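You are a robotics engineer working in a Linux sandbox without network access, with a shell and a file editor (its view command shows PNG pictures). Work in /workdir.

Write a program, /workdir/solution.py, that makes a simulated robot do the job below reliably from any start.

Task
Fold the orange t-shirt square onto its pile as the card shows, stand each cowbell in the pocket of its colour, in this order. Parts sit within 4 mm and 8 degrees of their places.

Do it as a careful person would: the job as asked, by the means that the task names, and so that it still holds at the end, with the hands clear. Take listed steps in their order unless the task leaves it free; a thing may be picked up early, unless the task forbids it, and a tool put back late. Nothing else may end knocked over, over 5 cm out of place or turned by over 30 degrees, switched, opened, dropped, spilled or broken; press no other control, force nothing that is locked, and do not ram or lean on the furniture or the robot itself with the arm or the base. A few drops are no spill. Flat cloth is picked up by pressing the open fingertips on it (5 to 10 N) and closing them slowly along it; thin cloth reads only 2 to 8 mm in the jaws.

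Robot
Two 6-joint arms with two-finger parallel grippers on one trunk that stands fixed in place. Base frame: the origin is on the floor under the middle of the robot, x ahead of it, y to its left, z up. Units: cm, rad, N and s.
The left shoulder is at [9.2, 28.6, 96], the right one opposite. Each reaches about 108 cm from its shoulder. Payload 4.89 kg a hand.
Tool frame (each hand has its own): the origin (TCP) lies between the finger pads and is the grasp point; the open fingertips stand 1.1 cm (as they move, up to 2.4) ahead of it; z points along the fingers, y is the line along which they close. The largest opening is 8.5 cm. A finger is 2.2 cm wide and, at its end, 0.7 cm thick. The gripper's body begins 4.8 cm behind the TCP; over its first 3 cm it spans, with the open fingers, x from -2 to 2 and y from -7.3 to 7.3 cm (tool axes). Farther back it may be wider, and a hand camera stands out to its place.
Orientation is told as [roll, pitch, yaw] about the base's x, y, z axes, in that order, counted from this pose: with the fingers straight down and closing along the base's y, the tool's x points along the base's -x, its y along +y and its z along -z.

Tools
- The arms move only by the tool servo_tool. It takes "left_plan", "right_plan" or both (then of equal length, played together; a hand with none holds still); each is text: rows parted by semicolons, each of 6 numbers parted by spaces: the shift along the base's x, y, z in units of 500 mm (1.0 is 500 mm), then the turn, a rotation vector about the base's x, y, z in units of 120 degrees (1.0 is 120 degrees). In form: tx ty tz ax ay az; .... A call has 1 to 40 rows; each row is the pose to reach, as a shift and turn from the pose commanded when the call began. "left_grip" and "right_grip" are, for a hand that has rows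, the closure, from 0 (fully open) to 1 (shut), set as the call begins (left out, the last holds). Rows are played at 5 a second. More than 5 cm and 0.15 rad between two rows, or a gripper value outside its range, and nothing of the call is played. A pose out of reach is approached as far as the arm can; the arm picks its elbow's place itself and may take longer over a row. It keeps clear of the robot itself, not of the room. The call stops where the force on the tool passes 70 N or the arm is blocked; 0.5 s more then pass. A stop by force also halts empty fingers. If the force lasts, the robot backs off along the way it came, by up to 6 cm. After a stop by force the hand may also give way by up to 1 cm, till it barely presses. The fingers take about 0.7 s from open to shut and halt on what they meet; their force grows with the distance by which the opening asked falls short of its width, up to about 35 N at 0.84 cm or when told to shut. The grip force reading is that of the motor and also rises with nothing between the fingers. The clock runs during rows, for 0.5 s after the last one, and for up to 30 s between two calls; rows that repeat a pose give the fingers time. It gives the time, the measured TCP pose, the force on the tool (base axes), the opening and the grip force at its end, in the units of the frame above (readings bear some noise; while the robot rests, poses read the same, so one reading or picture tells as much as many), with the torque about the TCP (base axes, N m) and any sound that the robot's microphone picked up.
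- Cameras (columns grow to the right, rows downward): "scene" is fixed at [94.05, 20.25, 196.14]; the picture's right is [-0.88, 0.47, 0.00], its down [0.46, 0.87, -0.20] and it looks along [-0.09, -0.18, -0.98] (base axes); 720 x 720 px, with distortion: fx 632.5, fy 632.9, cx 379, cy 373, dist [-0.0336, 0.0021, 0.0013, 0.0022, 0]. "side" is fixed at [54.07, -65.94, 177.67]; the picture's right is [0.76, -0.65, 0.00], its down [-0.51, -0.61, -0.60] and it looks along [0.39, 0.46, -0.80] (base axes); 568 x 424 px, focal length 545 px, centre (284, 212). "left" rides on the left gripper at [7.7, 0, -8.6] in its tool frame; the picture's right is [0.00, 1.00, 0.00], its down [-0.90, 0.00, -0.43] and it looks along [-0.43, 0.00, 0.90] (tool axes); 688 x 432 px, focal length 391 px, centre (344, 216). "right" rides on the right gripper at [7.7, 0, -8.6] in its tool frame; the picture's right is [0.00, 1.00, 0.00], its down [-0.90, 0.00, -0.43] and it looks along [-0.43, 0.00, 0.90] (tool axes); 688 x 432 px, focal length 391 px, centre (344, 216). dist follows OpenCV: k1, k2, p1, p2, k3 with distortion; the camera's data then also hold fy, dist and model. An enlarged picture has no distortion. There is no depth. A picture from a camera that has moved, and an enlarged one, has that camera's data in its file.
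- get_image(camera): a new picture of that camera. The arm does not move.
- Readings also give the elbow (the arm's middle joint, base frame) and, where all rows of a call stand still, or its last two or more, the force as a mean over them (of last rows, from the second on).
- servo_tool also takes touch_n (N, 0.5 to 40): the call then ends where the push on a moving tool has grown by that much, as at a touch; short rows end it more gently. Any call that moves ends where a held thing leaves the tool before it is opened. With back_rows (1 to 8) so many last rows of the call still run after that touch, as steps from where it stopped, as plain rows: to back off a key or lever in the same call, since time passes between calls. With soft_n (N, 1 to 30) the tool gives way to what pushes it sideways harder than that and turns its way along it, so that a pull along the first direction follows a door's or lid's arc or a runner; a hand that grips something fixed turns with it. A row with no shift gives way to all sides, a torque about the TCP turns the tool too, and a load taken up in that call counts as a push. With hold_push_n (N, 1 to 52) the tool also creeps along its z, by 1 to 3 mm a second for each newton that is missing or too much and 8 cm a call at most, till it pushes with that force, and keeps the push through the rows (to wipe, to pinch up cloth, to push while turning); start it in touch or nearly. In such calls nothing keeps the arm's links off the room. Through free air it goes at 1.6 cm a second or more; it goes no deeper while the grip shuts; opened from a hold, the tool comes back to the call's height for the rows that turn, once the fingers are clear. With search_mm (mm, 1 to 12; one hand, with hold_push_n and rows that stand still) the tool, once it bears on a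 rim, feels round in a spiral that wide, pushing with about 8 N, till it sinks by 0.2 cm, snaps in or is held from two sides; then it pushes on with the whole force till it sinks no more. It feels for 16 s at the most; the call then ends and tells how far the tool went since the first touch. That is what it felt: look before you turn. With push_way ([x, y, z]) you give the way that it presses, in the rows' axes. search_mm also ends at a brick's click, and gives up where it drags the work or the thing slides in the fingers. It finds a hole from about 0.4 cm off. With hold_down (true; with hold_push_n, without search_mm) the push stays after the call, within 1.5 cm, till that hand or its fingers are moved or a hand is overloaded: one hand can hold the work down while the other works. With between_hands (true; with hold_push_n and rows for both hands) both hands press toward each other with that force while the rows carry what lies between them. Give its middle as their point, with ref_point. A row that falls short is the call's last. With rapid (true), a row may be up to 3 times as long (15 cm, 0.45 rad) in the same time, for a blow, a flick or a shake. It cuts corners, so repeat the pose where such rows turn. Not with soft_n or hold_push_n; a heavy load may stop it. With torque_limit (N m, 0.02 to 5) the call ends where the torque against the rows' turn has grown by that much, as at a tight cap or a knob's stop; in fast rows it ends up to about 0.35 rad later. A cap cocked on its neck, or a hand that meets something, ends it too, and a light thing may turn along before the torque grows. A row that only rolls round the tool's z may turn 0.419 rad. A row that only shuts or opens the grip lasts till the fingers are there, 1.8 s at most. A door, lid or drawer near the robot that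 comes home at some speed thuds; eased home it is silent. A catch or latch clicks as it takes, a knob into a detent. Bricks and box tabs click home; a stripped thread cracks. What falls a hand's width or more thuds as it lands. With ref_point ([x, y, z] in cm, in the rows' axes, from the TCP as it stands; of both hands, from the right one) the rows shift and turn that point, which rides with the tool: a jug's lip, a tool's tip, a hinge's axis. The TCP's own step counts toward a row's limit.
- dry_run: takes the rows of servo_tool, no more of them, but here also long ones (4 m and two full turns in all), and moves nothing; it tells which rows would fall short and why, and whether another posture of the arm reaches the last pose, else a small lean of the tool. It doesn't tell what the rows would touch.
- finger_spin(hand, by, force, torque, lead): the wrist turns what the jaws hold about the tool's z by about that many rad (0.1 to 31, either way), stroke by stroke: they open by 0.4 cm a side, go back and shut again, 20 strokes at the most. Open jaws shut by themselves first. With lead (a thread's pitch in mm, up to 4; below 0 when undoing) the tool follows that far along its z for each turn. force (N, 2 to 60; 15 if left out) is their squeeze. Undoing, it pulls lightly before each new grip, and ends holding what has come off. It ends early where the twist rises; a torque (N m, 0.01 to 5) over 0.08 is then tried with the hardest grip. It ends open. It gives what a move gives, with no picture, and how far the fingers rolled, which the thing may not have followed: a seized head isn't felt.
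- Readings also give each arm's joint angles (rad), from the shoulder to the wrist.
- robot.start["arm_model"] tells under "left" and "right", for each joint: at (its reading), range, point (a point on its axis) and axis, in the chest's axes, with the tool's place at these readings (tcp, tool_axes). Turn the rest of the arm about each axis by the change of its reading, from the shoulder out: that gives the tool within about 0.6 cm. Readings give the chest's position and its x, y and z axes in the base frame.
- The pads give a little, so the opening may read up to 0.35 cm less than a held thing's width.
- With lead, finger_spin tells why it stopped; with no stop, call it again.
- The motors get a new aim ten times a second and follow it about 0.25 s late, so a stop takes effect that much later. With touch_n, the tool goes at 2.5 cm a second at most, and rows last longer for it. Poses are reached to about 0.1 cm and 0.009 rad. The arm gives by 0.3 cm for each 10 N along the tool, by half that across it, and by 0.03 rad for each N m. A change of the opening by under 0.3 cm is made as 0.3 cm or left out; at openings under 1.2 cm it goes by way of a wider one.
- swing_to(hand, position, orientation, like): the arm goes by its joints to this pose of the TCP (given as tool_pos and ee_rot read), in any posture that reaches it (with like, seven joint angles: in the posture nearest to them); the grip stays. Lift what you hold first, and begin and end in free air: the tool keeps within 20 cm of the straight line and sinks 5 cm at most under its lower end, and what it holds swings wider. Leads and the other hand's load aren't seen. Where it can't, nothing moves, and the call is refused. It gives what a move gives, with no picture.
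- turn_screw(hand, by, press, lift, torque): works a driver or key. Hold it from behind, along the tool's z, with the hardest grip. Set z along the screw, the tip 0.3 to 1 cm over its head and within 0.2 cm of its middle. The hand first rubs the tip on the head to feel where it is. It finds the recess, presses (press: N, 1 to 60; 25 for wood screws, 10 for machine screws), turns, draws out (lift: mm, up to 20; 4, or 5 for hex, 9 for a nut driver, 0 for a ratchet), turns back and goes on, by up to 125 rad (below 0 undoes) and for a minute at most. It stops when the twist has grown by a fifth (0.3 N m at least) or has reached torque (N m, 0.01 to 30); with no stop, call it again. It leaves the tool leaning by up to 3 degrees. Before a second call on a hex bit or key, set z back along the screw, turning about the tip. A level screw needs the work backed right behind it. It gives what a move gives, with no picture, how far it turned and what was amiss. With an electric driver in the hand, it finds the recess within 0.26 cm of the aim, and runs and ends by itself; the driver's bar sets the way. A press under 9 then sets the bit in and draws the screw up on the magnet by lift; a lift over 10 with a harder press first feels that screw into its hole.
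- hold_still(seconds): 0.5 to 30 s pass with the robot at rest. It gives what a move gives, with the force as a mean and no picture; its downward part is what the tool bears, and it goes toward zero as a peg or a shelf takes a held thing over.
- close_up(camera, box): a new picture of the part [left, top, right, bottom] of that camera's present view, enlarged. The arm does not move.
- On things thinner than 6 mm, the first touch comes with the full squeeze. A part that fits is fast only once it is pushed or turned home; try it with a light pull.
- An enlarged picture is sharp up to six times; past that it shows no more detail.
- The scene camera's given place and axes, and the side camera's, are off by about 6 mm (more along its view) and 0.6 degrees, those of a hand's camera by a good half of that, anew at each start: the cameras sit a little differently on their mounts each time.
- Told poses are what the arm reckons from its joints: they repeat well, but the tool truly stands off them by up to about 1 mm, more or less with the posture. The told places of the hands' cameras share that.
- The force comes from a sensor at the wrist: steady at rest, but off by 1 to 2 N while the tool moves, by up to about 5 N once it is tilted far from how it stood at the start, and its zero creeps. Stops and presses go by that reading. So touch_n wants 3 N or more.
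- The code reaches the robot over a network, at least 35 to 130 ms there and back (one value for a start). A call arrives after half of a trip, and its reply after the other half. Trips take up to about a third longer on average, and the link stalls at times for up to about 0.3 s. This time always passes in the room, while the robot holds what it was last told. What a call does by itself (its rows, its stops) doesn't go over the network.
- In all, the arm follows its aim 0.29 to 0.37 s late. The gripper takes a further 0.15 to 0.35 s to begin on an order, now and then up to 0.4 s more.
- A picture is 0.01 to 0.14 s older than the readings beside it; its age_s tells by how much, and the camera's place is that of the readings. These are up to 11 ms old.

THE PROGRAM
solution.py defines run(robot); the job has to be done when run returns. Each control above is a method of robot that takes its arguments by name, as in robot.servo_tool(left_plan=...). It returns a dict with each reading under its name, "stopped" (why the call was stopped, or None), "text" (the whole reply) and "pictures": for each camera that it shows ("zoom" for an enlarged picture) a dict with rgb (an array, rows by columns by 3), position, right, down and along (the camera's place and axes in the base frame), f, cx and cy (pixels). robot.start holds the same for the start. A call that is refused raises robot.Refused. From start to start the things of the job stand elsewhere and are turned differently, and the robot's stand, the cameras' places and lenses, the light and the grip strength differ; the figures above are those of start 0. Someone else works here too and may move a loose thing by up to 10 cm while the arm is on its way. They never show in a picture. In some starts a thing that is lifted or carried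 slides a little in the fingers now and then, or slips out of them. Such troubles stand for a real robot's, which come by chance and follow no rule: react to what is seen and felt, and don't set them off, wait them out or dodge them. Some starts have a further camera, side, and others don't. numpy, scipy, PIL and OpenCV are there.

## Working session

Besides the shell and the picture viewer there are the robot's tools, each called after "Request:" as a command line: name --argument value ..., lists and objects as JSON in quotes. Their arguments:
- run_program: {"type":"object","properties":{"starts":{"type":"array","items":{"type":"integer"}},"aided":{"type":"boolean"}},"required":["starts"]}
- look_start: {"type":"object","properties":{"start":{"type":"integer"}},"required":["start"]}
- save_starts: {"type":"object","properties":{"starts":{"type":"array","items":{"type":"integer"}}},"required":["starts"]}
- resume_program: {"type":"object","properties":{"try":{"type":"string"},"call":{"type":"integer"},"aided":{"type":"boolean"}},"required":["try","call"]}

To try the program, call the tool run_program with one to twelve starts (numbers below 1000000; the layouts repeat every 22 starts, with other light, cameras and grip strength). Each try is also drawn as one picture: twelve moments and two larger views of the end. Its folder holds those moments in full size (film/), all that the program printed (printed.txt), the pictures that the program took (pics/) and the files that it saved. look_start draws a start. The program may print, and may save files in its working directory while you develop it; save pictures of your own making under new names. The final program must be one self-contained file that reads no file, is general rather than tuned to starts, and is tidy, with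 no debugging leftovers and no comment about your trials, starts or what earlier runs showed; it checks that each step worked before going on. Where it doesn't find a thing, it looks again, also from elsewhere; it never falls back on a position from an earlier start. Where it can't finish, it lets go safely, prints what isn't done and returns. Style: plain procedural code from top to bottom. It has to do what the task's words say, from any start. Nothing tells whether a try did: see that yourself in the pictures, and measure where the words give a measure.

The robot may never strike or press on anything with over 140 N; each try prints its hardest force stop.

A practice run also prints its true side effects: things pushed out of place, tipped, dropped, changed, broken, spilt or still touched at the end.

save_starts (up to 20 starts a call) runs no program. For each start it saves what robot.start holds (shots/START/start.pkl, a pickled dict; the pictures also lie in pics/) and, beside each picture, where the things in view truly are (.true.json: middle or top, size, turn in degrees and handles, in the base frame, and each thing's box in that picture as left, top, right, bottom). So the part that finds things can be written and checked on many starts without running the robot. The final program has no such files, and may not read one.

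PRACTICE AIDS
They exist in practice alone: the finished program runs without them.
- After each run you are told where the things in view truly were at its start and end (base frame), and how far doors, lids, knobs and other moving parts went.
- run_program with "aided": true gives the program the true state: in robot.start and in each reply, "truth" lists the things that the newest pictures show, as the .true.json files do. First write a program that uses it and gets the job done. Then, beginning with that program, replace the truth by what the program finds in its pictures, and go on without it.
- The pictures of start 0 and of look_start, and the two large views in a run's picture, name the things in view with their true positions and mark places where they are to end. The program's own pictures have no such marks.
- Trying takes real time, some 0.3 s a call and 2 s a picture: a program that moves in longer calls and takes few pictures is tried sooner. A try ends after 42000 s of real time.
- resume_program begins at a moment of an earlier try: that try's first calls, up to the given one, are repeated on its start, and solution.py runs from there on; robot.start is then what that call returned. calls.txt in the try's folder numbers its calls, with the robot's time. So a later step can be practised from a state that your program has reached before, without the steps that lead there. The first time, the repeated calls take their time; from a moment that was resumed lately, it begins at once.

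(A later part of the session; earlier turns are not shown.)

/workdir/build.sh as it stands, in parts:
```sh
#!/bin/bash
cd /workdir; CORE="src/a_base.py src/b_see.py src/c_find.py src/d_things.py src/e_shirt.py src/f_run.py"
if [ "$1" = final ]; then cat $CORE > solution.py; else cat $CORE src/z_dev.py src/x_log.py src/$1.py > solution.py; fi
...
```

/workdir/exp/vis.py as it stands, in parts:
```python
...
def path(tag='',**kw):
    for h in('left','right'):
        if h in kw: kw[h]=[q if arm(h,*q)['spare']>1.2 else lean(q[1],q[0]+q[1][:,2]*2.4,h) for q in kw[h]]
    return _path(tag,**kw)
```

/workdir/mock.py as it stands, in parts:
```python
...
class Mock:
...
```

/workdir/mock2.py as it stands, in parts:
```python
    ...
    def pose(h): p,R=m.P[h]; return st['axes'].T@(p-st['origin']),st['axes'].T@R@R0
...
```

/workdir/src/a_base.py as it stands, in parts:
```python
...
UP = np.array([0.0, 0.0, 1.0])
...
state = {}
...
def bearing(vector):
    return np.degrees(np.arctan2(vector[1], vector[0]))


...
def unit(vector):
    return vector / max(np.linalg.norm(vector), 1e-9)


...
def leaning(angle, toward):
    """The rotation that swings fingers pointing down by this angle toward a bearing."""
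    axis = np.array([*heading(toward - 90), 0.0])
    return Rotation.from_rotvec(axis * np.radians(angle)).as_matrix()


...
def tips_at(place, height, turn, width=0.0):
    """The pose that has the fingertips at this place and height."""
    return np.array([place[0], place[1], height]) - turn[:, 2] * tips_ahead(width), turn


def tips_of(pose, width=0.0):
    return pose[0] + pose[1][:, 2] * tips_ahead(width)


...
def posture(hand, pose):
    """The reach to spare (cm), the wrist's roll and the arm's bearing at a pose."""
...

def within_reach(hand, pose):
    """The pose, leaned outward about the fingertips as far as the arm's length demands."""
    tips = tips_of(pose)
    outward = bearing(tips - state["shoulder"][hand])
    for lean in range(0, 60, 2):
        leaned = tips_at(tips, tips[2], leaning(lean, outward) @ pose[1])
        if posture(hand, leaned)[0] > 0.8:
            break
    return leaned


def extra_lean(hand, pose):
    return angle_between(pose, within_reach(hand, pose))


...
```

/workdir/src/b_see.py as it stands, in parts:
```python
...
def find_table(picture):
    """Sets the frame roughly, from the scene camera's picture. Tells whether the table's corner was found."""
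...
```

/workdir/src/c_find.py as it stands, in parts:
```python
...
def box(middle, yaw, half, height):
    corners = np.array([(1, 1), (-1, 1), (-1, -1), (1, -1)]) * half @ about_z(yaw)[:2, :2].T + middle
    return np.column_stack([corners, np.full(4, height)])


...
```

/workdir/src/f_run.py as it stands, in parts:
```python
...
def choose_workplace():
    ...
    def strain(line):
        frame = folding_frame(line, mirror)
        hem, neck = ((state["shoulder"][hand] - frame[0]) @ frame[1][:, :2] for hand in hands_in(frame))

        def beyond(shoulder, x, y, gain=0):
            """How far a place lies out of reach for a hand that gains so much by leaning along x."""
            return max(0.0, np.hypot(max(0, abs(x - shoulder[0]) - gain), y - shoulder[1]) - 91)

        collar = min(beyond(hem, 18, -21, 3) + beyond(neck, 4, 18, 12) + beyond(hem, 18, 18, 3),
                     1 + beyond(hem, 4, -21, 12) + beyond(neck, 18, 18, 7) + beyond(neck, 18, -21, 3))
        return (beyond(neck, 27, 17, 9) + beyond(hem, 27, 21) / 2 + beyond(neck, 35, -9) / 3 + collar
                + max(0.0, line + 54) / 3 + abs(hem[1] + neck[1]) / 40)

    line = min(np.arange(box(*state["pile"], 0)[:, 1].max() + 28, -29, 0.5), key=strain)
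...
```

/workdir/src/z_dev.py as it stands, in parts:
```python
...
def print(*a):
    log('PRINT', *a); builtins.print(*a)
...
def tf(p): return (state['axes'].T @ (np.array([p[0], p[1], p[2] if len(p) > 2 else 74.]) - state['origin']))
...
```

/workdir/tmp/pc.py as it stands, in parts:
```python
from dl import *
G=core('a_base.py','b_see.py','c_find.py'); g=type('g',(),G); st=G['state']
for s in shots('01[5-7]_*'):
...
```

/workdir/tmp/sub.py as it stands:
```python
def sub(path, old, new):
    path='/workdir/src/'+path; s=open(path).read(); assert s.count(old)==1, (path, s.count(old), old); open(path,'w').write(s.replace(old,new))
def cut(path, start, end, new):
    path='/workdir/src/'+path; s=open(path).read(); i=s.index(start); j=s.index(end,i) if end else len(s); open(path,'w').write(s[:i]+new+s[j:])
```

```bash
cd /workdir && cat src/z_dev.py src/x_log.py src/x_full.py mock2.py par.sh; cat tmp/sub.py
```

```text
# ================================================================ dev only
import os, sys, time, pickle, traceback, builtins
LOG = open('log.txt', 'a')
DEV = {'n': 0, 't0': time.time(), 'shots': [], 'truth': {}, 'img': 0}
def log(*a):
    LOG.write(' '.join(str(np.round(x, 2).tolist()) if isinstance(x, (np.ndarray, float, np.floating)) else str(x) for x in a) + '\n'); LOG.flush()
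def print(*a):
    log('PRINT', *a); builtins.print(*a)
def which(): return int(os.getcwd().split('start')[-1].split('_')[0])
def callers():
    f = sys._getframe(2); out = []
    while f:
        n = f.f_code.co_name
        if n in ('run', 'run_core'): break
        if n not in ('call', 'play', 'move', 'move_through', '<genexpr>', '<dictcomp>', '<listcomp>', '<lambda>', 'take', 'take_core', 'wrapped'): out.append(n)
        f = f.f_back
    return '<'.join(out[:3])
def note_truth(r):
    t = r.get('truth')
    if t:
        if isinstance(t, dict): t = t['things']
        DEV['last_truth'] = t
        for x in t:
            n = x['name']
            if 'folded' in n: n = 'pile%d' % (x['centre'][2] > 76)
            DEV['truth'][n] = x
def tf(p): return (state['axes'].T @ (np.array([p[0], p[1], p[2] if len(p) > 2 else 74.]) - state['origin']))
def true(name):
    t = DEV['truth'][name]; return tf(t['centre']), t.get('yaw', 0) - bearing(state['axes'][:, 0]), t.get('tilt', 0)
class Proxy:
    def __init__(s, r): s.r = r; s.start = r.start; s.Refused = r.Refused; note_truth(r.start)
    def __getattr__(s, name):
        def call(**k):
            try: r = getattr(s.r, name)(**k)
            except s.r.Refused as e:
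                log('REFUSED', callers(), str(e)[:300])
                if 'push_way' not in k: raise
                del k['push_way']; r = getattr(s.r, name)(**k)
            DEV['n'] += 1; note_truth(r)
            if name in ('servo_tool', 'hold_still'):
                keep = state['reply']; state['reply'] = r
                hs = [h for h in HANDS if h + '_plan' in k] or HANDS
                extra = [l[:140] for l in r['text'].splitlines() if any(w in l for w in ('reach', 'clear', 'short', 'sound', 'body', 'heard'))]
                log('%03d' % DEV['n'], callers(), 't=%.1f' % r['time'], 'real=%d' % (time.time() - DEV['t0']), ('STOP ' + str(r['stopped'])[:50]) if r['stopped'] else '', extra or '',
                    *['| %s %s F%s w%.2f g%.0f' % (h[0], np.round(tips_of(measured(h), min(8.5, max(0, opening(h)))), 1).tolist(), np.round(r[h + '_contact_force'], 1).tolist(), opening(h), r[h + '_finger_force']) for h in hs])
                state['reply'] = keep
            return r
        return call
take_core = take
def take(camera, *a, **k):
    shot = take_core(camera, *a, **k); DEV['shot'] = shot
    DEV['shots'].append(dict(n=DEV['n'], by=callers(), tag=DEV.get('tag'), shot={k: v for k, v in shot.items() if k != 'rgb'}, truth=dict(DEV['truth']), origin=state['origin'], axes=state['axes'],
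                             tint=dict(state['tint']), mount=dict(state['mount']), reply={k: v for k, v in state['reply'].items() if k not in ('pictures', 'truth', 'text')}))
    pickle.dump(DEV['shots'], open('shots.pkl', 'wb'))
    return shot
def draw(name, view, marks=(), lines=()):
    o = view['rgb'].copy(); p0 = view['places'][0, 0]; sc = view['scale']
    P = lambda q: (int(round((q[1] - p0[1]) * sc)), int(round((q[0] - p0[0]) * sc)))
    for L in lines:
        cv2.polylines(o, [np.array([P(q) for q in L], np.int32)], True, (0, 255, 0), 1)
    for q in marks: cv2.circle(o, P(q), 3, (255, 0, 255), -1)
    o = np.ascontiguousarray(o[::-1, ::-1]); H, W = o.shape[:2]
    for g in range(-150, 100, 5):
        u, v = W - 1 - P((g, g))[0], H - 1 - P((g, g))[1]
        cv2.line(o, (u, H - 7), (u, H), (255, 255, 255), 1); cv2.line(o, (0, v), (7, v), (255, 255, 255), 1)
        if g % 10 == 0: cv2.putText(o, str(g), (u - 10, H - 10), 0, 0.35, (255, 255, 255), 1); cv2.putText(o, str(g), (9, v + 4), 0, 0.35, (255, 255, 255), 1)
    DEV['img'] += 1; cv2.imwrite('s%02d_%s.jpg' % (DEV['img'], name), o[..., ::-1])

def wrap_log(name, show):
    f = globals()[name]
    def wrapped(*a, **k):
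        r = f(*a, **k)
        try: show(r, *a, **k)
        except Exception as e: log('showfail', name, repr(e))
        return r
    globals()[name] = wrapped
def tb(c):
    try: return true(c + ' cowbell')
    except KeyError: return np.full(3, np.nan), 0, 0
wrap_log('survey', lambda r, *a: log('SURVEY board', state['board'][0], state['board'][1], *['%s%s%s' % (c[:3], np.round(bell_place(p), 1).tolist(), '' if stands(p) else ' LYING') for c, p in state['bells'].items()], 'seated', len(state['seated'])))
wrap_log('choose_workplace', lambda r: log('WORKPLACE', r[0][0][1], np.linalg.det(r[0][1]), r[1], 'pile', *state['pile'], TUNE))
wrap_log('carry_bell', lambda r, c, *a, **k: log('CARRIED', c, r, k))
wrap_log('lower_bell', lambda r, *a: log('LOWER', r))
wrap_log('pick_bell', lambda r, c, g: log('PICK', c, None if r is None else (r[0], round(lean_of(r[1][1])), r[2], np.round(bell_place(r[3]), 1).tolist())))
def show_held(r, shot, hand, exp):
    c = min(COLOURS, key=lambda c: np.linalg.norm(tb(c)[0] - r[0] - 2.9 * UP)); t = tb(c); R = measured(hand)[1]
    log('HELD', c, 'fit-exp', (r[0] - exp[0]) @ R, 'swing', np.degrees(Rotation.from_matrix(R.T @ r[1] @ exp[1].T @ R).as_rotvec()[1]), 'true-exp', (t[0] - exp[0] - 2.9 * exp[1][:, 2]) @ R, 'tilt', t[2],
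        'true-fit', (t[0] - r[0] - 2.9 * r[1][:, 2]) @ R, 'board true-fit', (true('prize board')[0][:2] - state['board'][0]) @ R[:2] if 'prize board' in DEV['truth'] else '')
wrap_log('held_bell', show_held)
wrap_log('check_pockets', lambda r: log('CHECK', r, sorted(state['seated'])))

def shirt_truth():
    t = DEV['truth'].get('orange t-shirt')
    return '' if t is None else str({k: np.round(tf(v) if np.ndim(v) == 1 and len(v) == 3 and k != 'size' else [tf(q) for q in v] if np.ndim(v) == 2 else v, 1).tolist() for k, v in t.items() if k not in ('name', 'box') and not isinstance(v, (str, dict))})
def shirt_size():
    t = DEV['truth'].get('orange t-shirt')
    return '' if t is None else str(t.get('size'))
def pile_truth():
    return ' '.join('%s %s %.0f' % (n, np.round(true(n)[0], 1).tolist(), wrap(true(n)[1] + 90, 180)) for n in ('pile0', 'pile1') if n in DEV['truth'])
def keep_marks(r, grasps, widths):
    if DEV['shots']: DEV['shots'][-1].setdefault('marks', []).extend([(h, np.array(grasps[h][0])[:2], r[h][1], widths[h]) for h in r]); pickle.dump(DEV['shots'], open('shots.pkl', 'wb'))
wrap_log('pinch_poses', keep_marks)
wrap_log('pinch', lambda r, grasps, widths: log('PINCH', callers(), r, *['%s %s lean %.0f w%.2f' % (h[0], np.round(g[0], 1).tolist(), lean_of(state['aim'][h][1]), opening(h)) for h, g in grasps.items()]))
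def keep_outline(r, *a, **k):
    DEV['shots'][-1]['outline'] = r; DEV['shots'][-1]['args'] = a[1:]; pickle.dump(DEV['shots'], open('shots.pkl', 'wb'))
wrap_log('shirt_outline', keep_outline)
wrap_log('look_at_shirt', lambda r, *a, **k: log('SHIRT', callers(), 'x', r[:, 0].min(), r[:, 0].max(), 'y', r[:, 1].min(), r[:, 1].max(), 'area', cv2.contourArea(r.astype(np.float32)), 'rect', *rectangle_of(r), 'TRUE', shirt_size()))
wrap_log('find_pile', lambda r, *a: log('PILE', *state['pile'], pile_truth()))
wrap_log('turn_folded_shirt', lambda r, p, l: log('TURN', *p, '->', *r))
wrap_log('overhang', lambda r: log('OVERHANG', r, pile_truth(), shirt_truth()))
wrap_log('slide_pile', lambda r, goal, h: log('SLIDEPILE', goal, *state['pile'], pile_truth()))
wrap_log('draw_onto_pile', lambda r, p: log('DRAW', *p, r))
wrap_log('nudge', lambda r, *a: log('NUDGE', *a))

A, B, C = {'shoulder': 15, 'flap': 3.5}, {}, {'shoulder': 17.5, 'flap': 5.05}
def V(base, yaw, rise, tilt): return dict(base, **{'sleeve yaw': yaw, 'rise': rise, 'tilt': tilt})
VAR = {1584: V(B, 90, 7, 30), 1585: V(A, 90, 5.5, 30), 1588: V(C, 90, 4.5, 25), 1589: V(B, 45, 5.5, 35), 1591: V(A, 45, 4.5, 30), 1592: V(B, 90, 5.5, 30),
       1593: V(C, 45, 7, 35), 1602: V(C, 90, 5.5, 25), 1604: V(B, 90, 4.5, 35), 1587: V(B, 90, 5.5, 30), 1597: V(B, 90, 5.5, 30), 1601: V(B, 90, 5.5, 30)}
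def peek(place, yaw, hand=None, distance=36, slant=58):
    DEV['tag'] = 'peek'
    try: look(place, distance, slant, yaw, hand)
    except Trouble: log('peek failed')
    DEV['tag'] = None
def after(name, fn):
    f = globals()[name]
    def wrapped(*a): r = f(*a); fn(r, *a); return r
    globals()[name] = wrapped
after('fold_far_side', lambda r, frame: np.linalg.det(frame[1]) > 0 and peek(table_point(frame, 12, -6)[:2], 0.0, 'right'))
after('fold_in_half', lambda r, frame: np.linalg.det(frame[1]) > 0 and peek(table_point(frame, 12, 10)[:2], 0.0))
after('put_on_pile', lambda r, frame: peek(state['pile'][0], None, 'right', 34, 50))
def run(robot):
    robot = Proxy(robot); state.clear(); state.update(robot=robot, reply=robot.start, tint={}, mount={}, bells={}, seated=set())
    TUNE.update(VAR.get(which(), {}))
    try:
        first_survey()
        try: fold_shirt()
        except Trouble:
            log(traceback.format_exc()); let_go(HANDS); look((18, -55), 54, 12, 0.0); travel({}); return
        survey(); put_board_back(); seat_bells(); travel({})
    except Exception: log(traceback.format_exc())
"""offline audit with idealised perception: python3 mock2.py [-v] [-b] starts"""
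import sys,os,time,traceback,numpy as np,cv2
from mock import Mock,K,R0,Rot
from dev_util import load,tile,save
PARTS='a_base b_see c_find d_things e_shirt f_run'.split()
if '-d' in sys.argv: PARTS+=['z_dev','x_log','x_full']; os.makedirs('/workdir/tmp/mock_start5',exist_ok=True); os.chdir('/workdir/tmp/mock_start5'); open('log.txt','w')
def dense(P): 
    P=np.array(P+P[:1],float); r=np.concatenate([[0],np.cumsum(np.linalg.norm(np.diff(P,axis=0),axis=1))]); t=np.arange(0,r[-1],.15); return np.stack([np.interp(t,r,P[:,i]) for i in(0,1)],1)
def go(k,verbose,bells_only):
    G={}; exec(compile(''.join(open('/workdir/src/%s.py'%p).read() for p in PARTS),'core','exec'),G); st=G['state']; m=Mock(k); T=m.T; g=type('g',(),G)
    W={}; ev=[]
    def tf(n): t=T[n]; return (st['axes'].T@(np.array(t['centre'])-st['origin']))[:2],t['yaw']-g.bearing(st['axes'][:,0]) if 'yaw' in t else 0
    def init():
        if W: return
        W['board']=tf('prize board'); W['home']=W['board']; W['bells']={c:g.bell_pose(*tf(c+' cowbell')) for c in g.COLOURS}; W['bells0']=dict(W['bells']); W['heap']=tf('orange t-shirt')[0]; W['held']=None; W['stage']=0
        PILES={0:(19,-99,14),3:(15,-98,-7),4:(21,-101,-2),5:(15,-97,9),6:(18,-92,10),7:(18,-95,-10),9:(18,-100,0),13:(22,-89,20),14:(20,-85,5),15:(18,-102,0),16:(20,-88,0),17:(20,-95,0),19:(18,-94,0),21:(18,-91,0)}
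        n=[n for n in T if 'folded' in n]; W['pile']=(tf(n[0])[0],g.wrap(tf(n[0])[1]+90,180),np.array([10.9,9.1])) if n else (np.array(PILES[k%22][:2],float),PILES[k%22][2],np.array([10.9,9.1]))
    def inview(sh,p): uv=g.pixels(sh,np.array([*p,2.])); return 15<uv[0]<673 and 15<uv[1]<(420 if abs(uv[0]-344)<110 else 265)
    def spot_board(sh): init(); return W['board'] if inview(sh,W['board'][0]) else None
    def near(p): return min(W['bells'],key=lambda c:np.linalg.norm(g.bell_place(W['bells'][c])-p))
    G.update(note_mount=lambda *a:None,table_edge=(lambda f:lambda v,a:f(v,a) if 'left' not in st['tint'] and 'right' not in st['tint'] else (0.,0.))(G['table_edge']),spot_board=spot_board,fit_board=lambda *a:W['board'],pocket_colours=lambda *a:list(g.COLOURS),
      spot_bell=lambda sh,c,*a:(1,W['bells'][c]) if inview(sh,g.bell_place(W['bells'][c])) else (0,None),spot_bell_on_board=lambda *a:(0,None),fit_bell=lambda sh,p,*a:(1,W['bells'][near(p)]),bell_colour=lambda sh,pose:near(g.bell_place(pose)),held_bell=lambda sh,h,e:e,
      pile_rectangle=lambda *a:W['pile'],overhang=lambda *a:np.zeros(4))
    nt=G['note_tint']; G['note_tint']=lambda sh,*a:nt(sh,*a) if sh['camera']=='scene' else st['tint'].update({sh['camera']:0})
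    circle=lambda c,r:np.array([c+r*g.heading(a) for a in range(0,360,4)])
    G['cloth_bodies']=lambda sh:[dense(g.box(*W['pile'],0)[:,:2].tolist()),circle(W['heap'],9)]
    th={0:0,3:4,4:41,8:26,10:-2,11:-5,13:9,14:37,16:10,18:38,19:15,21:20}.get(k%22,20)
    G['heap_ends']=lambda o:(W['heap']+12*g.heading(90+th),W['heap']+11*g.heading(th-83))
    def shirt(sh,middle,half,h):
        s=W['stage']
        if s==0: return circle(W['heap'],10)
        fr,F=W['line']; tb=lambda P:P@fr[1][:2,:2].T+fr[0][:2]
        if s==1: return tb(dense([(4,15.5),(21,16),(22,22),(28,17),(32,7),(34,6),(33,0),(34,-6),(32,-7),(28,-17),(22,-22),(21,-16),(4,-16.5)]))
        if s==2: return tb(dense([(0,22),(25,22),(25.5,-2),(30,-2),(33.5,-9),(23,-18),(14,-21),(2,-21),(0,-18)])+(F,0))
        if s==3: return tb(dense([(0,22),(17.5,22),(17.5,-18),(14,-21),(3,-21),(0,-18)])+(F,0))
        if s==4: return tb(dense([(0,22),(18.5,22),(18.5,0),(0,0)])+(F,0))
    G['shirt_outline']=shirt
    def after(name,fn):
        f=G[name]
        def w(*a,**kw): r=f(*a,**kw); fn(r,*a); return r
        G[name]=w
    for i,n in enumerate(['spread_shirt','lay_face_down','fold_far_side','fold_in_half']): after(n,lambda r,*a,i=i:W.update(stage=i+1))
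    def grips(r,places,packet,pile):
        if 'lift_onto_pile' in [f.name for f in traceback.extract_stack()]:
            W['turned']=pile[:2]; ev.append('GRIPS strain %.1f pile %s %.0f '%(r[0],np.round(pile[0]).tolist(),pile[1])+' '.join('%s lean %d cam %d'%(h[0],g.lean_of(t)*-np.sign(t[1,2])*g.SIDE[h],g.bearing(t[:,0])) for h,(p,t) in r[1].items()))
    after('choose_grips',grips)
    after('choose_workplace',lambda r:(W.update(line=r),ev.append('line %.1f m%d front %.1f'%(r[0][0][1],np.linalg.det(r[0][1]),r[1]))))
    after('clear_area',lambda r,*a:W.update(cleared=(W['board'],dict(W['bells'])),area=a[0]))
    after('carry_bell',lambda r,c,*a:ev.append(c[:2]+('' if r else '!')))
    after('slide_board',lambda r,goal:ev.append('board'))
    after('pinch_poses',lambda r,gr,w:ev.append('P'+'/'.join('%s%d'%(h[0],g.lean_of(x[1]))+('>%d,%d'%(g.lean_of(r[h][1]),g.wrap(g.bearing(r[h][1][:,1])-g.bearing(x[1][:,1]))) if g.angle_between(x,r[h])>1 else '') for h,x in gr.items())))
    sp=G['slide_pile']
    def sp2(goal,h):
        if np.linalg.norm(goal-W['pile'][0])>=1.5: ev.append('PILE%s'%np.round(goal-W['pile'][0]).tolist()); W['pile']=(goal,*W['pile'][1:])
        return sp(goal,h)
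    G['slide_pile']=sp2
    servo=m.servo_tool
    def pose(h): p,R=m.P[h]; return st['axes'].T@(p-st['origin']),st['axes'].T@R@R0
    def servo2(**kw):
        before={h:pose(h) for h in m.P}; w0=dict(m.w); servo(**kw); stopped=None
        for h in m.P:
            H=W.get('held')
            if 'touch_n' in kw and 'slide_pile' in [f.name for f in traceback.extract_stack()]: stopped='touch'
            if H and H[0]==h:
                if m.w[h]>H[2]+.2 and h+'_grip' in kw: W['held']=None
                else:
                    m.w[h]=H[2]
                    if H[1]=='board':
                        b=g.carried((np.array([*W['board'][0],0]),g.about_z(W['board'][1])),before[h],pose(h)); W['board']=(b[0][:2],W['board'][1]+g.wrap(g.bearing(b[1][:,0])-W['board'][1]))
                    else:
                        b=g.carried(W['bells'][H[1]],before[h],pose(h)); fl=1.8 if g.to_rectangle(b[0][:2],*W['board'],g.BOARD_HALF)<0 else 0
                        if b[0][2]<fl-.01: m.P[h]=(m.P[h][0]+[0,0,fl-b[0][2]],m.P[h][1]); b=g.shifted(b,g.UP*(fl-b[0][2])); stopped='touch'
                        W['bells'][H[1]]=b
            elif W and m.w[h]<w0[h]-.5:
                p=pose(h)[0]; c=near(p[:2]); caller=[f.name for f in traceback.extract_stack()]
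                if 'pick_bell' in caller and p[2]<7: W['held']=(h,c,2.0 if w0[h]<5 else 3.0); m.w[h]=W['held'][2]
                elif 'slide_board' in caller and p[2]<4: W['held']=(h,'board',6.5); m.w[h]=6.5
        return m.rep(stopped=stopped,**{h+'_contact_force':[0,0,7. if g.tips_of(pose(h))[2]<1.5 else 0] for h in m.P})
    m.servo_tool=servo2
    if bells_only:
        for n in('spread_shirt','lay_face_down','fold_far_side','fold_in_half','put_on_pile'): G[n]=lambda *a:st.pop('heap',0)
    t=time.time(); err=''
    G['print']=lambda *a:ev.append('PRINT '+' '.join(map(str,a)))
    try: G['run'](m)
    except Exception as e: err=repr(e) if isinstance(e,G['Trouble']) else traceback.format_exc()[-700:]
    print('== %d sim %.0f s, %d calls, cpu %.0f:'%(k,m.t,m.n,time.time()-t),' '.join(ev),err)
    for i in m.issues[:(99 if verbose else 5)]: print('     ',i[:150])
    im=np.full((240,400,3),60,np.uint8); P=lambda q:(np.stack([10-np.asarray(q)[...,1],72-np.asarray(q)[...,0]],-1)*3).astype(np.int32)
    poly=lambda q,c:cv2.polylines(im,[P(q)],True,c,1)
    poly(g.box((34,-61),0,(34,61),0),(200,200,200)); poly(g.box(*W['pile'],0),(255,128,0)); poly(circle(W['heap'],10),(255,128,0)); poly(g.box(*W['home'],g.BOARD_HALF,0),(120,120,120))
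    if 'area' in W: poly(g.box(*W['area'],0),(0,200,0))
    b,bs=W.get('cleared',(W['board'],W['bells'])); poly(g.box(*b,g.BOARD_HALF,0),(255,255,0))
    for c in bs: poly(circle(g.bell_place(bs[c]),1.7),(255,255,255)); poly([g.bell_place(bs[c]),g.bell_place(W['bells0'][c])],(120,120,255))
    if 'turned' in W: poly(g.box(*W['turned'],(11,9),0),(255,0,255))
    cv2.putText(im,str(k),(5,15),0,.5,(255,255,0)); return im
if __name__=='__main__':
    A=sys.argv[1:]; save('/workdir/tmp/a.jpg',tile([go(int(k),'-v' in A,'-b' in A) for k in A if k[0]!='-'],5))
#!/bin/bash
# parallel mock audit: ./par.sh [flags] -- layouts
cd /workdir; F=(); while [[ "$1" == -* ]]; do F+=("$1"); shift; done
for k in "$@"; do echo $k; done | xargs -P $(nproc) -I{} sh -c "python3 mock2.py ${F[*]} {} > tmp/mock_{}.txt 2>&1"
for k in "$@"; do cat tmp/mock_$k.txt; done
def sub(path, old, new):
    path='/workdir/src/'+path; s=open(path).read(); assert s.count(old)==1, (path, s.count(old), old); open(path,'w').write(s.replace(old,new))
def cut(path, start, end, new):
    path='/workdir/src/'+path; s=open(path).read(); i=s.index(start); j=s.index(end,i) if end else len(s); open(path,'w').write(s[:i]+new+s[j:])
```

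View /workdir/start0/pics/000_scene.png

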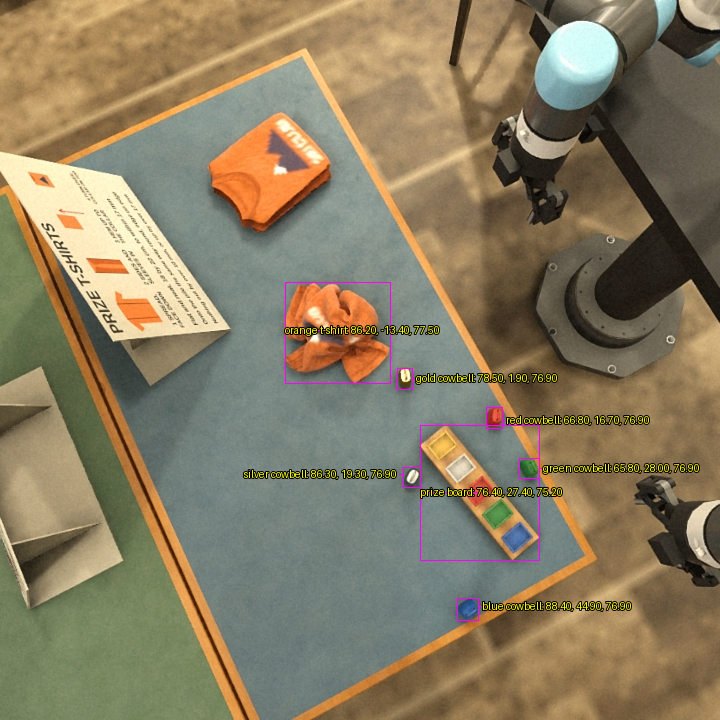

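```bash
cd /workdir && cat mock.py; nproc; ls tmp/*.png tmp/*.jpg | head -40; ./par.sh 10 12 13
```

```text
import sys,os,pickle,numpy as np
from scipy.spatial.transform import Rotation as Rot
from dev_util import load
R0=np.diag([-1.,1,-1]); UP=np.array([0,0,1.])
K={'np':np,'S':{},'play':None}; exec(open('/workdir/exp/kin.py').read().split('def audit')[0],K)
class Mock:
    class Refused(Exception): pass
    def __init__(s,k,verbose=False):
        d,T=load(k); s.start=d; d['truth']=list(T.values()); s.t=0; s.issues=[]; s.n=0; s.T=T
        s.P={h:(np.array(d[h+'_tool_pos']),np.eye(3)) for h in('left','right')}; s.w={'left':8.5,'right':8.5}
    def rep(s,**k):
        r=dict(s.start); r['text']=''; r['time']=round(s.t,1); r.pop('truth'); r['stopped']=None; s.n+=1
        for h in s.P: r[h+'_tool_pos']=list(s.P[h][0]); r[h+'_ee_rot']=list(Rot.from_matrix(s.P[h][1]).as_euler('xyz')); r[h+'_gripper_width']=s.w[h]
        r.update(k); return r
    def servo_tool(s,**k):
        Q={}; n=0
        for h in s.P:
            if h+'_plan' not in k: continue
            rows=np.array([[float(x) for x in r.split()] for r in k[h+'_plan'].split(';')]); assert len(rows)<=40 and n in(0,len(rows)); n=len(rows)
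            p,R=s.P[h]; Q[h]=[(p+r[:3]*50,Rot.from_rotvec(r[3:]*np.radians(120)).as_matrix()@R) for r in rows]
            for a,b in zip([s.P[h]]+Q[h],Q[h]): assert np.linalg.norm(a[0]-b[0])<=5.0 and Rot.from_matrix(a[1]@b[1].T).magnitude()<=0.15,(np.linalg.norm(a[0]-b[0]),Rot.from_matrix(a[1]@b[1].T).magnitude())
            if h+'_grip' in k: s.w[h]=max(0.3,8.5*(1-k[h+'_grip']))
        A={h:[(p,R@R0) for p,R in Q.get(h,[s.P[h]]*n)] for h in s.P}; out=[]
        for h in Q:
            C=[K['capsules'](h,*q) for q in A[h]]; sp=min(c[0]['spare'] for c in C); q6=max(abs(c[0]['q6']) for c in C); low=min(min(a[2],b[2])-r for _,c in C for a,b,r in c[:8]+c[9:])-74
            if sp<0.4: out.append('%s spare %.1f'%(h,sp))
            if q6>3.0: out.append('%s q6 %.2f'%(h,q6))
            if low<0.8: out.append('%s low %.1f'%(h,low))
            if min(c[0]['sn'] for c in C)<.4: out.append(h+' singular')
            near=min(np.hypot(*q[0][:2]) for q in A[h])
            if near<33: out.append('%s trunk %.0f'%(h,near))
            s.P[h]=Q[h][-1]
        cl=min(K['clear'](l,r) for l,r in zip(A['left'],A['right']))
        if cl<2.5: out.append('clear %.1f'%cl)
        if out:
            f=sys._getframe(2); names=[]
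            while f and len(names)<4:
                if f.f_code.co_name not in('call','play','move','wrapped'): names.append('%s:%d'%(f.f_code.co_name,f.f_lineno))
                f=f.f_back
            s.issues.append('%03d %s %s'%(s.n+1,'<'.join(names),out))
        s.t+=n*.2+.6
        return s.rep()
    def get_image(s,camera):
        c=dict(s.start['pictures'][camera])
        if camera in s.P:
            p,R=s.P[camera]; R=R@R0; c.update(position=p+R@[7.7,0,-8.6],right=R@[0,1.,0],down=R@[-.903,0,-.43],along=R@[-.43,0,.903])
        return s.rep(pictures={camera:c})
    def close_up(s,camera,box): return s.rep(pictures={'zoom':s.start['pictures'][camera]})
    def hold_still(s,seconds): s.t+=seconds; return s.rep()
if __name__=='__main__':
    for k in map(int,sys.argv[1:]):
        os.environ['MOCK']='1'; d=f'/workdir/tmp/mock_start{k}'; os.makedirs(d,exist_ok=True); os.chdir(d)
        if os.path.exists('log.txt'): os.remove('log.txt')
        G={}; exec(compile(open('/workdir/solution.py').read(),'/workdir/solution.py','exec'),G); m=Mock(k); G['run'](m); print('== start',k,'time %.0f'%m.t,'calls',m.n)
        for i in m.issues: print('   ',i)
        t=open('log.txt').read()
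        if 'Traceback' in t: print(t[t.index('Traceback'):][-900:])
2
tmp/a.jpg
tmp/b.jpg
tmp/c.jpg
tmp/m0.jpg
tmp/m1.jpg
tmp/m2.jpg
tmp/m3.jpg
tmp/o.jpg
tmp/s01_t.jpg
tmp/s02_t.jpg
tmp/s03_t.jpg
tmp/s04_t.jpg
tmp/s05_t.jpg
== 10 sim 411 s, 358 calls, cpu 9: line -47.3 m1 front 2.6 go si re board Pl15>21,0/r15 Pl32/r12 Pl0/r0 Pl38/r10>7,0 PILE[-4.0, 22.0] GRIPS strain 4.3 pile [15.0, -66.0] -24 l lean 36 cam 90 r lean 0 cam 90 Pl36/r8 PILE[4.0, -22.0] board go si re gr bl 
      187 move_through:260<draw_cloth:1260<lift_onto_pile:1584<put_on_pile:1608 ['left spare -7.2']
      189 move_through:260<draw_cloth:1260<lift_onto_pile:1584<put_on_pile:1608 ['left spare -7.6']
== 12 sim 358 s, 312 calls, cpu 9: line -49.0 m1 front 2.6 re board Pl15/r15 Pl32/r12 Pl0/r0 Pl38/r10>7,0 PILE[-7.0, 26.0] GRIPS strain 4.0 pile [15.0, -68.0] -22 l lean 36 cam 90 r lean 0 cam 90 Pl36/r8 PILE[7.0, -26.0] board go si re gr bl 
      141 move_through:260<draw_cloth:1260<lift_onto_pile:1584<put_on_pile:1608 ['left spare -7.0']
      143 move_through:260<draw_cloth:1260<lift_onto_pile:1584<put_on_pile:1608 ['left spare -5.2']
== 13 sim 469 s, 410 calls, cpu 9: line -41.7 m-1 front 1.8 re bl go gr board Pl15/r15>10,0 Pr32/l12 Pr0/l0 Pr38/l10>7,0 PILE[-7.0, 11.0] GRIPS strain 8.9 pile [15.0, -78.0] 20 l lean 36 cam 90 r lean 0 cam 90 Pl36/r8 PILE[7.0, -11.0] board go si re gr bl 
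      136 move_through:260<draw_cloth:1260<spread_shirt:1369<w:40 ['left trunk 32']
      219 move_through:260<draw_cloth:1260<lift_onto_pile:1584<put_on_pile:1608 ['left spare -8.8', 'left low -7.8']
      221 let_go:1253<lift_onto_pile:1585<put_on_pile:1608<fold_shirt:1649 ['left spare -8.8', 'left low -7.7']
      223 move_through:260<let_go:1254<lift_onto_pile:1585<put_on_pile:1608 ['left spare -25.5', 'left low -16.7']
      225 move_through:260<travel:316<slide_pile:1493<sp2:55 ['left spare -38.8', 'left q6 3.08', 'left low -10.3']ls: cannot access 'tmp/*.png': No such file or directory
```

```bash
cd /workdir && cat > tmp/reach10.py <<'E'
import sys,numpy as np
sys.path.insert(0,'/workdir')
from mock import Mock
PARTS='a_base b_see c_find d_things e_shirt f_run'.split()
for k in (10,12,13,14,16,3,17,5,4,9):
    G={}; exec(''.join(open('/workdir/src/%s.py'%p).read() for p in PARTS),G); g=type('g',(),G); st=G['state']; m=Mock(k)
    st.update(robot=m,reply=m.start,tint={},mount={}); g.find_table(m.start['pictures']['scene'])
    T=m.T; tf=lambda n:(st['axes'].T@(np.array(T[n]['centre'])-st['origin']))[:2]
    n=[n for n in T if 'folded' in n]
    print(k,{h:np.round(s,1).tolist() for h,s in st['shoulder'].items()},'heap',tf('orange t-shirt').round(1),'pile',[(tf(x).round(1),round(T[x]['yaw']-g.bearing(st['axes'][:,0]))) for x in n[:1]],'board',tf('prize board').round(1),round(T['prize board']['yaw']-g.bearing(st['axes'][:,0])))
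E
python3 tmp/reach10.py
```

```text
10 {'left': [-46.6, 14.0, 22.0], 'right': [-47.3, -70.0, 22.0]} heap [ 22.6 -64.3] pile [(array([ 18.3, -88. ]), -114)] board [ 32.7 -36.2] -156
12 {'left': [-47.1, 12.1, 22.0], 'right': [-46.4, -71.9, 22.0]} heap [ 13.6 -58.1] pile [(array([ 21.4, -94. ]), -112)] board [ 24.7 -33.2] 12
13 {'left': [7.7, 31.1, 22.0], 'right': [-51.9, -28.1, 22.0]} heap [ 24.  -67.9] pile [] board [ 20.  -16.9] 95
14 {'left': [-19.1, -4.1, 22.0], 'right': [-78.5, -63.5, 22.0]} heap [ 19.8 -65.5] pile [] board [ 15.4 -21. ] 0
16 {'left': [46.3, 67.8, 22.0], 'right': [-13.1, 8.4, 22.0]} heap [ 13.8 -64.6] pile [] board [ 32.7 -22.5] -173
3 {'left': [1.0, 37.9, 22.0], 'right': [-57.8, -22.0, 22.0]} heap [ 23.6 -61.2] pile [] board [ 22.6 -22.1] 14
17 {'left': [-0.4, 38.2, 22.0], 'right': [-59.8, -21.1, 22.0]} heap [ 13.1 -67.1] pile [] board [ 12.9 -14.8] 1
5 {'left': [-47.1, -17.4, 22.0], 'right': [-47.1, -101.4, 22.0]} heap [ 21.4 -62.2] pile [] board [ 10.2 -19.3] 1
4 {'left': [-62.3, -1.0, 22.0], 'right': [-62.3, -85.0, 22.0]} heap [ 14.  -61.1] pile [] board [ 15.2 -19.5] 0
9 {'left': [-61.0, -0.8, 22.0], 'right': [-61.0, -84.8, 22.0]} heap [ 15.2 -58.7] pile [] board [ 17.5 -15.4] -176
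```

```bash
cd /workdir && cp -r src old/src_017 && PYTHONPATH=tmp python3 - <<'E'
from sub import *
cut('a_base.py','def within_reach','def extra_lean','''def within_reach(hand, pose):
    """The pose, leaned about the fingertips toward the arm's longest stretch as far as its length demands."""
    tips = tips_of(pose)
    stretched = leaning(60, bearing(tips - state["shoulder"][hand])) @ -UP
    axis = unit(np.cross(pose[1][:, 2], stretched))
    for angle in np.arange(0, np.arccos(min(1.0, pose[1][:, 2] @ stretched)) + 0.01, 0.035):
        leaned = tips_at(tips, tips[2], Rotation.from_rotvec(axis * angle).as_matrix() @ pose[1])
        if posture(hand, leaned)[0] > 0.8:
            break
    return leaned


''')
sub('f_run.py','''        return (beyond(neck, 27, 17, 9) + beyond(hem, 27, 21) / 2 + beyond(neck, 35, -9) / 3 + collar
                + max(0.0, line + 54) / 3 + abs(hem[1] + neck[1]) / 40)
''','''        berth = np.array([15, line - 27 + 8 * mirror])
        stretch = np.linalg.norm(box(berth, state["pile"][1], (12, 7), 0)[:2, :2] - state["shoulder"]["left"][:2], axis=1).max()
        return (beyond(neck, 27, 17, 9) + beyond(hem, 27, 21) / 2 + beyond(neck, 35, -9) / 3 + collar
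                + max(0.0, stretch - 105) + max(0.0, line + 54) / 3 + abs(hem[1] + neck[1]) / 40)
''')
E
sed -i 's/PILES={0:(19,-99,14),3:(15,-98,-7),4:(21,-101,-2),5:(15,-97,9),6:(18,-92,10),7:(18,-95,-10),9:(18,-100,0),13:(22,-89,20),14:(20,-85,5),15:(18,-102,0),16:(20,-88,0),17:(20,-95,0),19:(18,-94,0),21:(18,-91,0)}/PILES={0:(19,-99,14),3:(15,-98,-7),4:(21,-101,-2),5:(15,-97,9),6:(18,-92,15),7:(18,-95,-22),9:(18,-100,0),13:(22,-89,20),14:(20,-85,5),15:(18,-102,0),16:(20,-88,0),17:(20,-95,0),19:(18,-94,29),21:(18,-91,0)}/' mock2.py
time ./par.sh $(seq 0 21) | cut -c1-260
```

```text
== 0 sim 367 s, 334 calls, cpu 7: line -59.5 m1 front 2.6 go re board Pl15/r15 Pl32/r12 Pl0/r0>9,0 Pl38/r10>7,0 PILE[-4.0, 16.0] GRIPS strain 0.9 pile [15.0, -82.0] 14 l lean 36 cam 90 r lean 0 cam 90 Pl36/r8 PILE[4.0, -16.0] board go si re gr bl 
== 1 sim 391 s, 356 calls, cpu 8: line -52.8 m1 front 2.6 bl gr re board Pl15/r15 Pl32/r12 Pl0/r0 Pl38/r10>7,0 PILE[-4.0, 14.0] GRIPS strain 0.9 pile [15.0, -78.0] -8 l lean 36 cam 90 r lean 0 cam 90 Pl36/r8 PILE[4.0, -14.0] board go si re gr bl 
== 2 sim 374 s, 334 calls, cpu 8: line -47.9 m1 front 2.6 si go board Pl15/r15 Pl32/r12 Pl0/r0>9,0 Pl38/r10>7,0 PILE[-2.0, 23.0] GRIPS strain 0.9 pile [13.0, -71.0] -1 l lean 36 cam 90 r lean 0 cam 90 Pl36/r8 PILE[2.0, -23.0] board go si re gr bl 
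== 3 sim 448 s, 394 calls, cpu 9: line -34.1 m-1 front 1.8 go si bl re board Pl15/r15>27,-30 Pr32/l12 Pr0/l0 Pr38/l10>7,0 PILE[-2.0, 30.0] GRIPS strain 1.3 pile [13.0, -68.0] -7 l lean 36 cam -90 r lean 0 cam -90 Pl36/r8 PILE[2.0, -30.0] board go si re gr bl 
== 4 sim 371 s, 334 calls, cpu 8: line -53.0 m1 front 1.8 bl gr board Pl15/r15 Pl32>39,0/r12>29,0 Pl0>23,0/r0>29,-30 Pl38/r10>7,0 PILE[-9.0, 32.0] GRIPS strain 4.2 pile [12.0, -69.0] -2 l lean 36 cam 90 r lean -9 cam 90 Pl36/r12 PILE[9.0, -32.0] board go si re
== 5 sim 316 s, 292 calls, cpu 6: line -58.3 m1 front 2.6 si re Pl15/r15 Pl32/r12 Pl0/r0 Pl10>7,0/r38 PILE[-1.0, 11.0] GRIPS strain 0.6 pile [14.0, -86.0] 9 l lean 23 cam 90 r lean 0 cam -90 Pl25/r8 PILE[1.0, -11.0] go si re gr bl 
== 6 sim 362 s, 332 calls, cpu 8: line -52.4 m1 front 2.6 bl re board Pl15/r15 Pl32/r12 Pl0/r0 Pl10/r38>44,0 PILE[-2.0, 11.0] GRIPS strain 0.9 pile [16.0, -81.0] 15 l lean 36 cam 90 r lean 0 cam 90 Pl36/r8 PILE[2.0, -11.0] board go si re gr bl 
== 7 sim 362 s, 334 calls, cpu 7: line -52.5 m1 front 2.6 bl re board Pl15/r15 Pl32/r12 Pl0/r0 Pl38/r10>7,0 PILE[-3.0, 24.0] GRIPS strain 0.9 pile [15.0, -71.0] -22 l lean 36 cam 90 r lean 0 cam 90 Pl36/r8 PILE[3.0, -24.0] board go si re gr bl 
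== 8 sim 372 s, 332 calls, cpu 9: line -46.3 m1 front 2.6 re go board Pl15/r15 Pl32/r12 Pl0/r0 Pl38/r10>7,0 PILE[-6.0, 22.0] GRIPS strain 0.6 pile [15.0, -66.0] -32 l lean 12 cam 90 r lean 12 cam 90 Pl14/r14 PILE[6.0, -22.0] board go si re gr bl 
== 9 sim 411 s, 378 calls, cpu 9: line -53.9 m1 front 1.8 gr re bl go board Pl15/r15 Pl32/r12>24,0 Pl0>12,0/r0>23,-30 Pl38/r10>7,0 PILE[-6.0, 30.0] GRIPS strain 3.2 pile [12.0, -70.0] 0 l lean 36 cam 90 r lean 0 cam 90 Pl36/r8 PILE[6.0, -30.0] board go si re g
== 10 sim 6 s, 6 calls, cpu 1: line -41.8 m1 front 1.8 Trouble('the board is out of reach')
== 11 sim 375 s, 334 calls, cpu 8: line -53.9 m1 front 2.6 re bl board Pl15/r15 Pl32/r12 Pl0/r0 Pl38/r10>7,0 PILE[-2.0, 24.0] GRIPS strain 0.9 pile [14.0, -79.0] -9 l lean 36 cam 90 r lean 0 cam 90 Pl36/r8 PILE[2.0, -24.0] board go si re gr bl 
== 12 sim 380 s, 330 calls, cpu 9: line -43.5 m1 front 1.8 re board Pl15/r15 Pl32/r12 Pl0/r0 Pl38/r10>7,0 PILE[-7.0, 32.0] GRIPS strain 0.9 pile [15.0, -62.0] -22 l lean 23 cam 90 r lean 12 cam 90 Pl25/r14 PILE[7.0, -32.0] board go si re gr bl 
== 13 sim 458 s, 406 calls, cpu 11: line -41.2 m-1 front 1.8 gr bl re go board Pl15/r15>10,0 Pr32/l12 Pr0/l0 Pr38/l10>7,0 PILE[-7.0, 12.0] GRIPS strain 8.2 pile [15.0, -78.0] 20 l lean 36 cam 90 r lean 0 cam 90 Pl36/r8 PILE[7.0, -12.0] board go si re gr bl 
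      136 move_through:261<draw_cloth:1261<spread_shirt:1370<w:40 ['left trunk 32']
== 14 sim 158 s, 157 calls, cpu 5: line -47.0 m-1 front 1.8 re go gr bl si board Trouble('the shirt lies out of reach')
== 15 sim 340 s, 312 calls, cpu 10: line -54.4 m1 front 2.6 re board Pl15/r15 Pl32/r12 Pl0/r0 Pl38/r10>7,0 PILE[-4.0, 20.0] GRIPS strain 0.9 pile [14.0, -82.0] 0 l lean 36 cam 90 r lean 0 cam 90 Pl36/r8 PILE[4.0, -20.0] board go si re gr bl 
== 16 sim 165 s, 157 calls, cpu 5: line -29.4 m-1 front 1.8 gr go re si bl board Trouble('the shirt lies out of reach')
== 17 sim 466 s, 398 calls, cpu 9: line -33.9 m-1 front 1.8 go re gr bl si board Pl15>27,0/r15>17,0 Pr32/l12 Pr0>6,0/l0 Pr38/l10>7,0 PILE[-8.0, 28.0] GRIPS strain 1.5 pile [12.0, -68.0] 0 l lean 23 cam -90 r lean 0 cam -90 Pl25/r8 PILE[8.0, -28.0] board go si 
== 18 sim 368 s, 334 calls, cpu 8: line -49.7 m1 front 2.6 gr re board Pl15/r15 Pl32/r12 Pl0/r0 Pl38/r10>7,0 PILE[-5.0, 21.0] GRIPS strain 0.9 pile [14.0, -72.0] 0 l lean 36 cam 90 r lean 0 cam 90 Pl36/r8 PILE[5.0, -21.0] board go si re gr bl 
== 19 sim 395 s, 352 calls, cpu 8: line -43.8 m1 front 1.8 bl re board Pl15/r15 Pl32/r12>24,0 Pl0>17,0/r0>23,-30 Pl38/r10>7,0 PILE[-2.0, 27.0] GRIPS strain 3.1 pile [16.0, -67.0] 29 l lean 36 cam 90 r lean 0 cam 90 Pl36/r8 PILE[2.0, -27.0] board go si re gr bl
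== 20 sim 418 s, 377 calls, cpu 8: line -47.0 m1 front 2.6 si bl go board Pl15/r15 Pl32/r12>18,0 Pl0/r0>9,0 Pl38/r10>7,0 PILE[-8.0, 23.0] GRIPS strain 0.9 pile [14.0, -66.0] -6 l lean 36 cam 90 r lean 0 cam 90 Pl36/r8 PILE[8.0, -23.0] board go si re gr bl 
== 21 sim 381 s, 334 calls, cpu 7: line -50.9 m1 front 2.6 go gr board Pl15/r15 Pl32/r12 Pl0/r0 Pl38/r10>7,0 PILE[-4.0, 18.0] GRIPS strain 0.9 pile [14.0, -73.0] 0 l lean 36 cam 90 r lean 0 cam 90 Pl36/r8 PILE[4.0, -18.0] board go si re gr bl 
real	1m33.743s
user	2m55.659s
sys	0m3.145s
```

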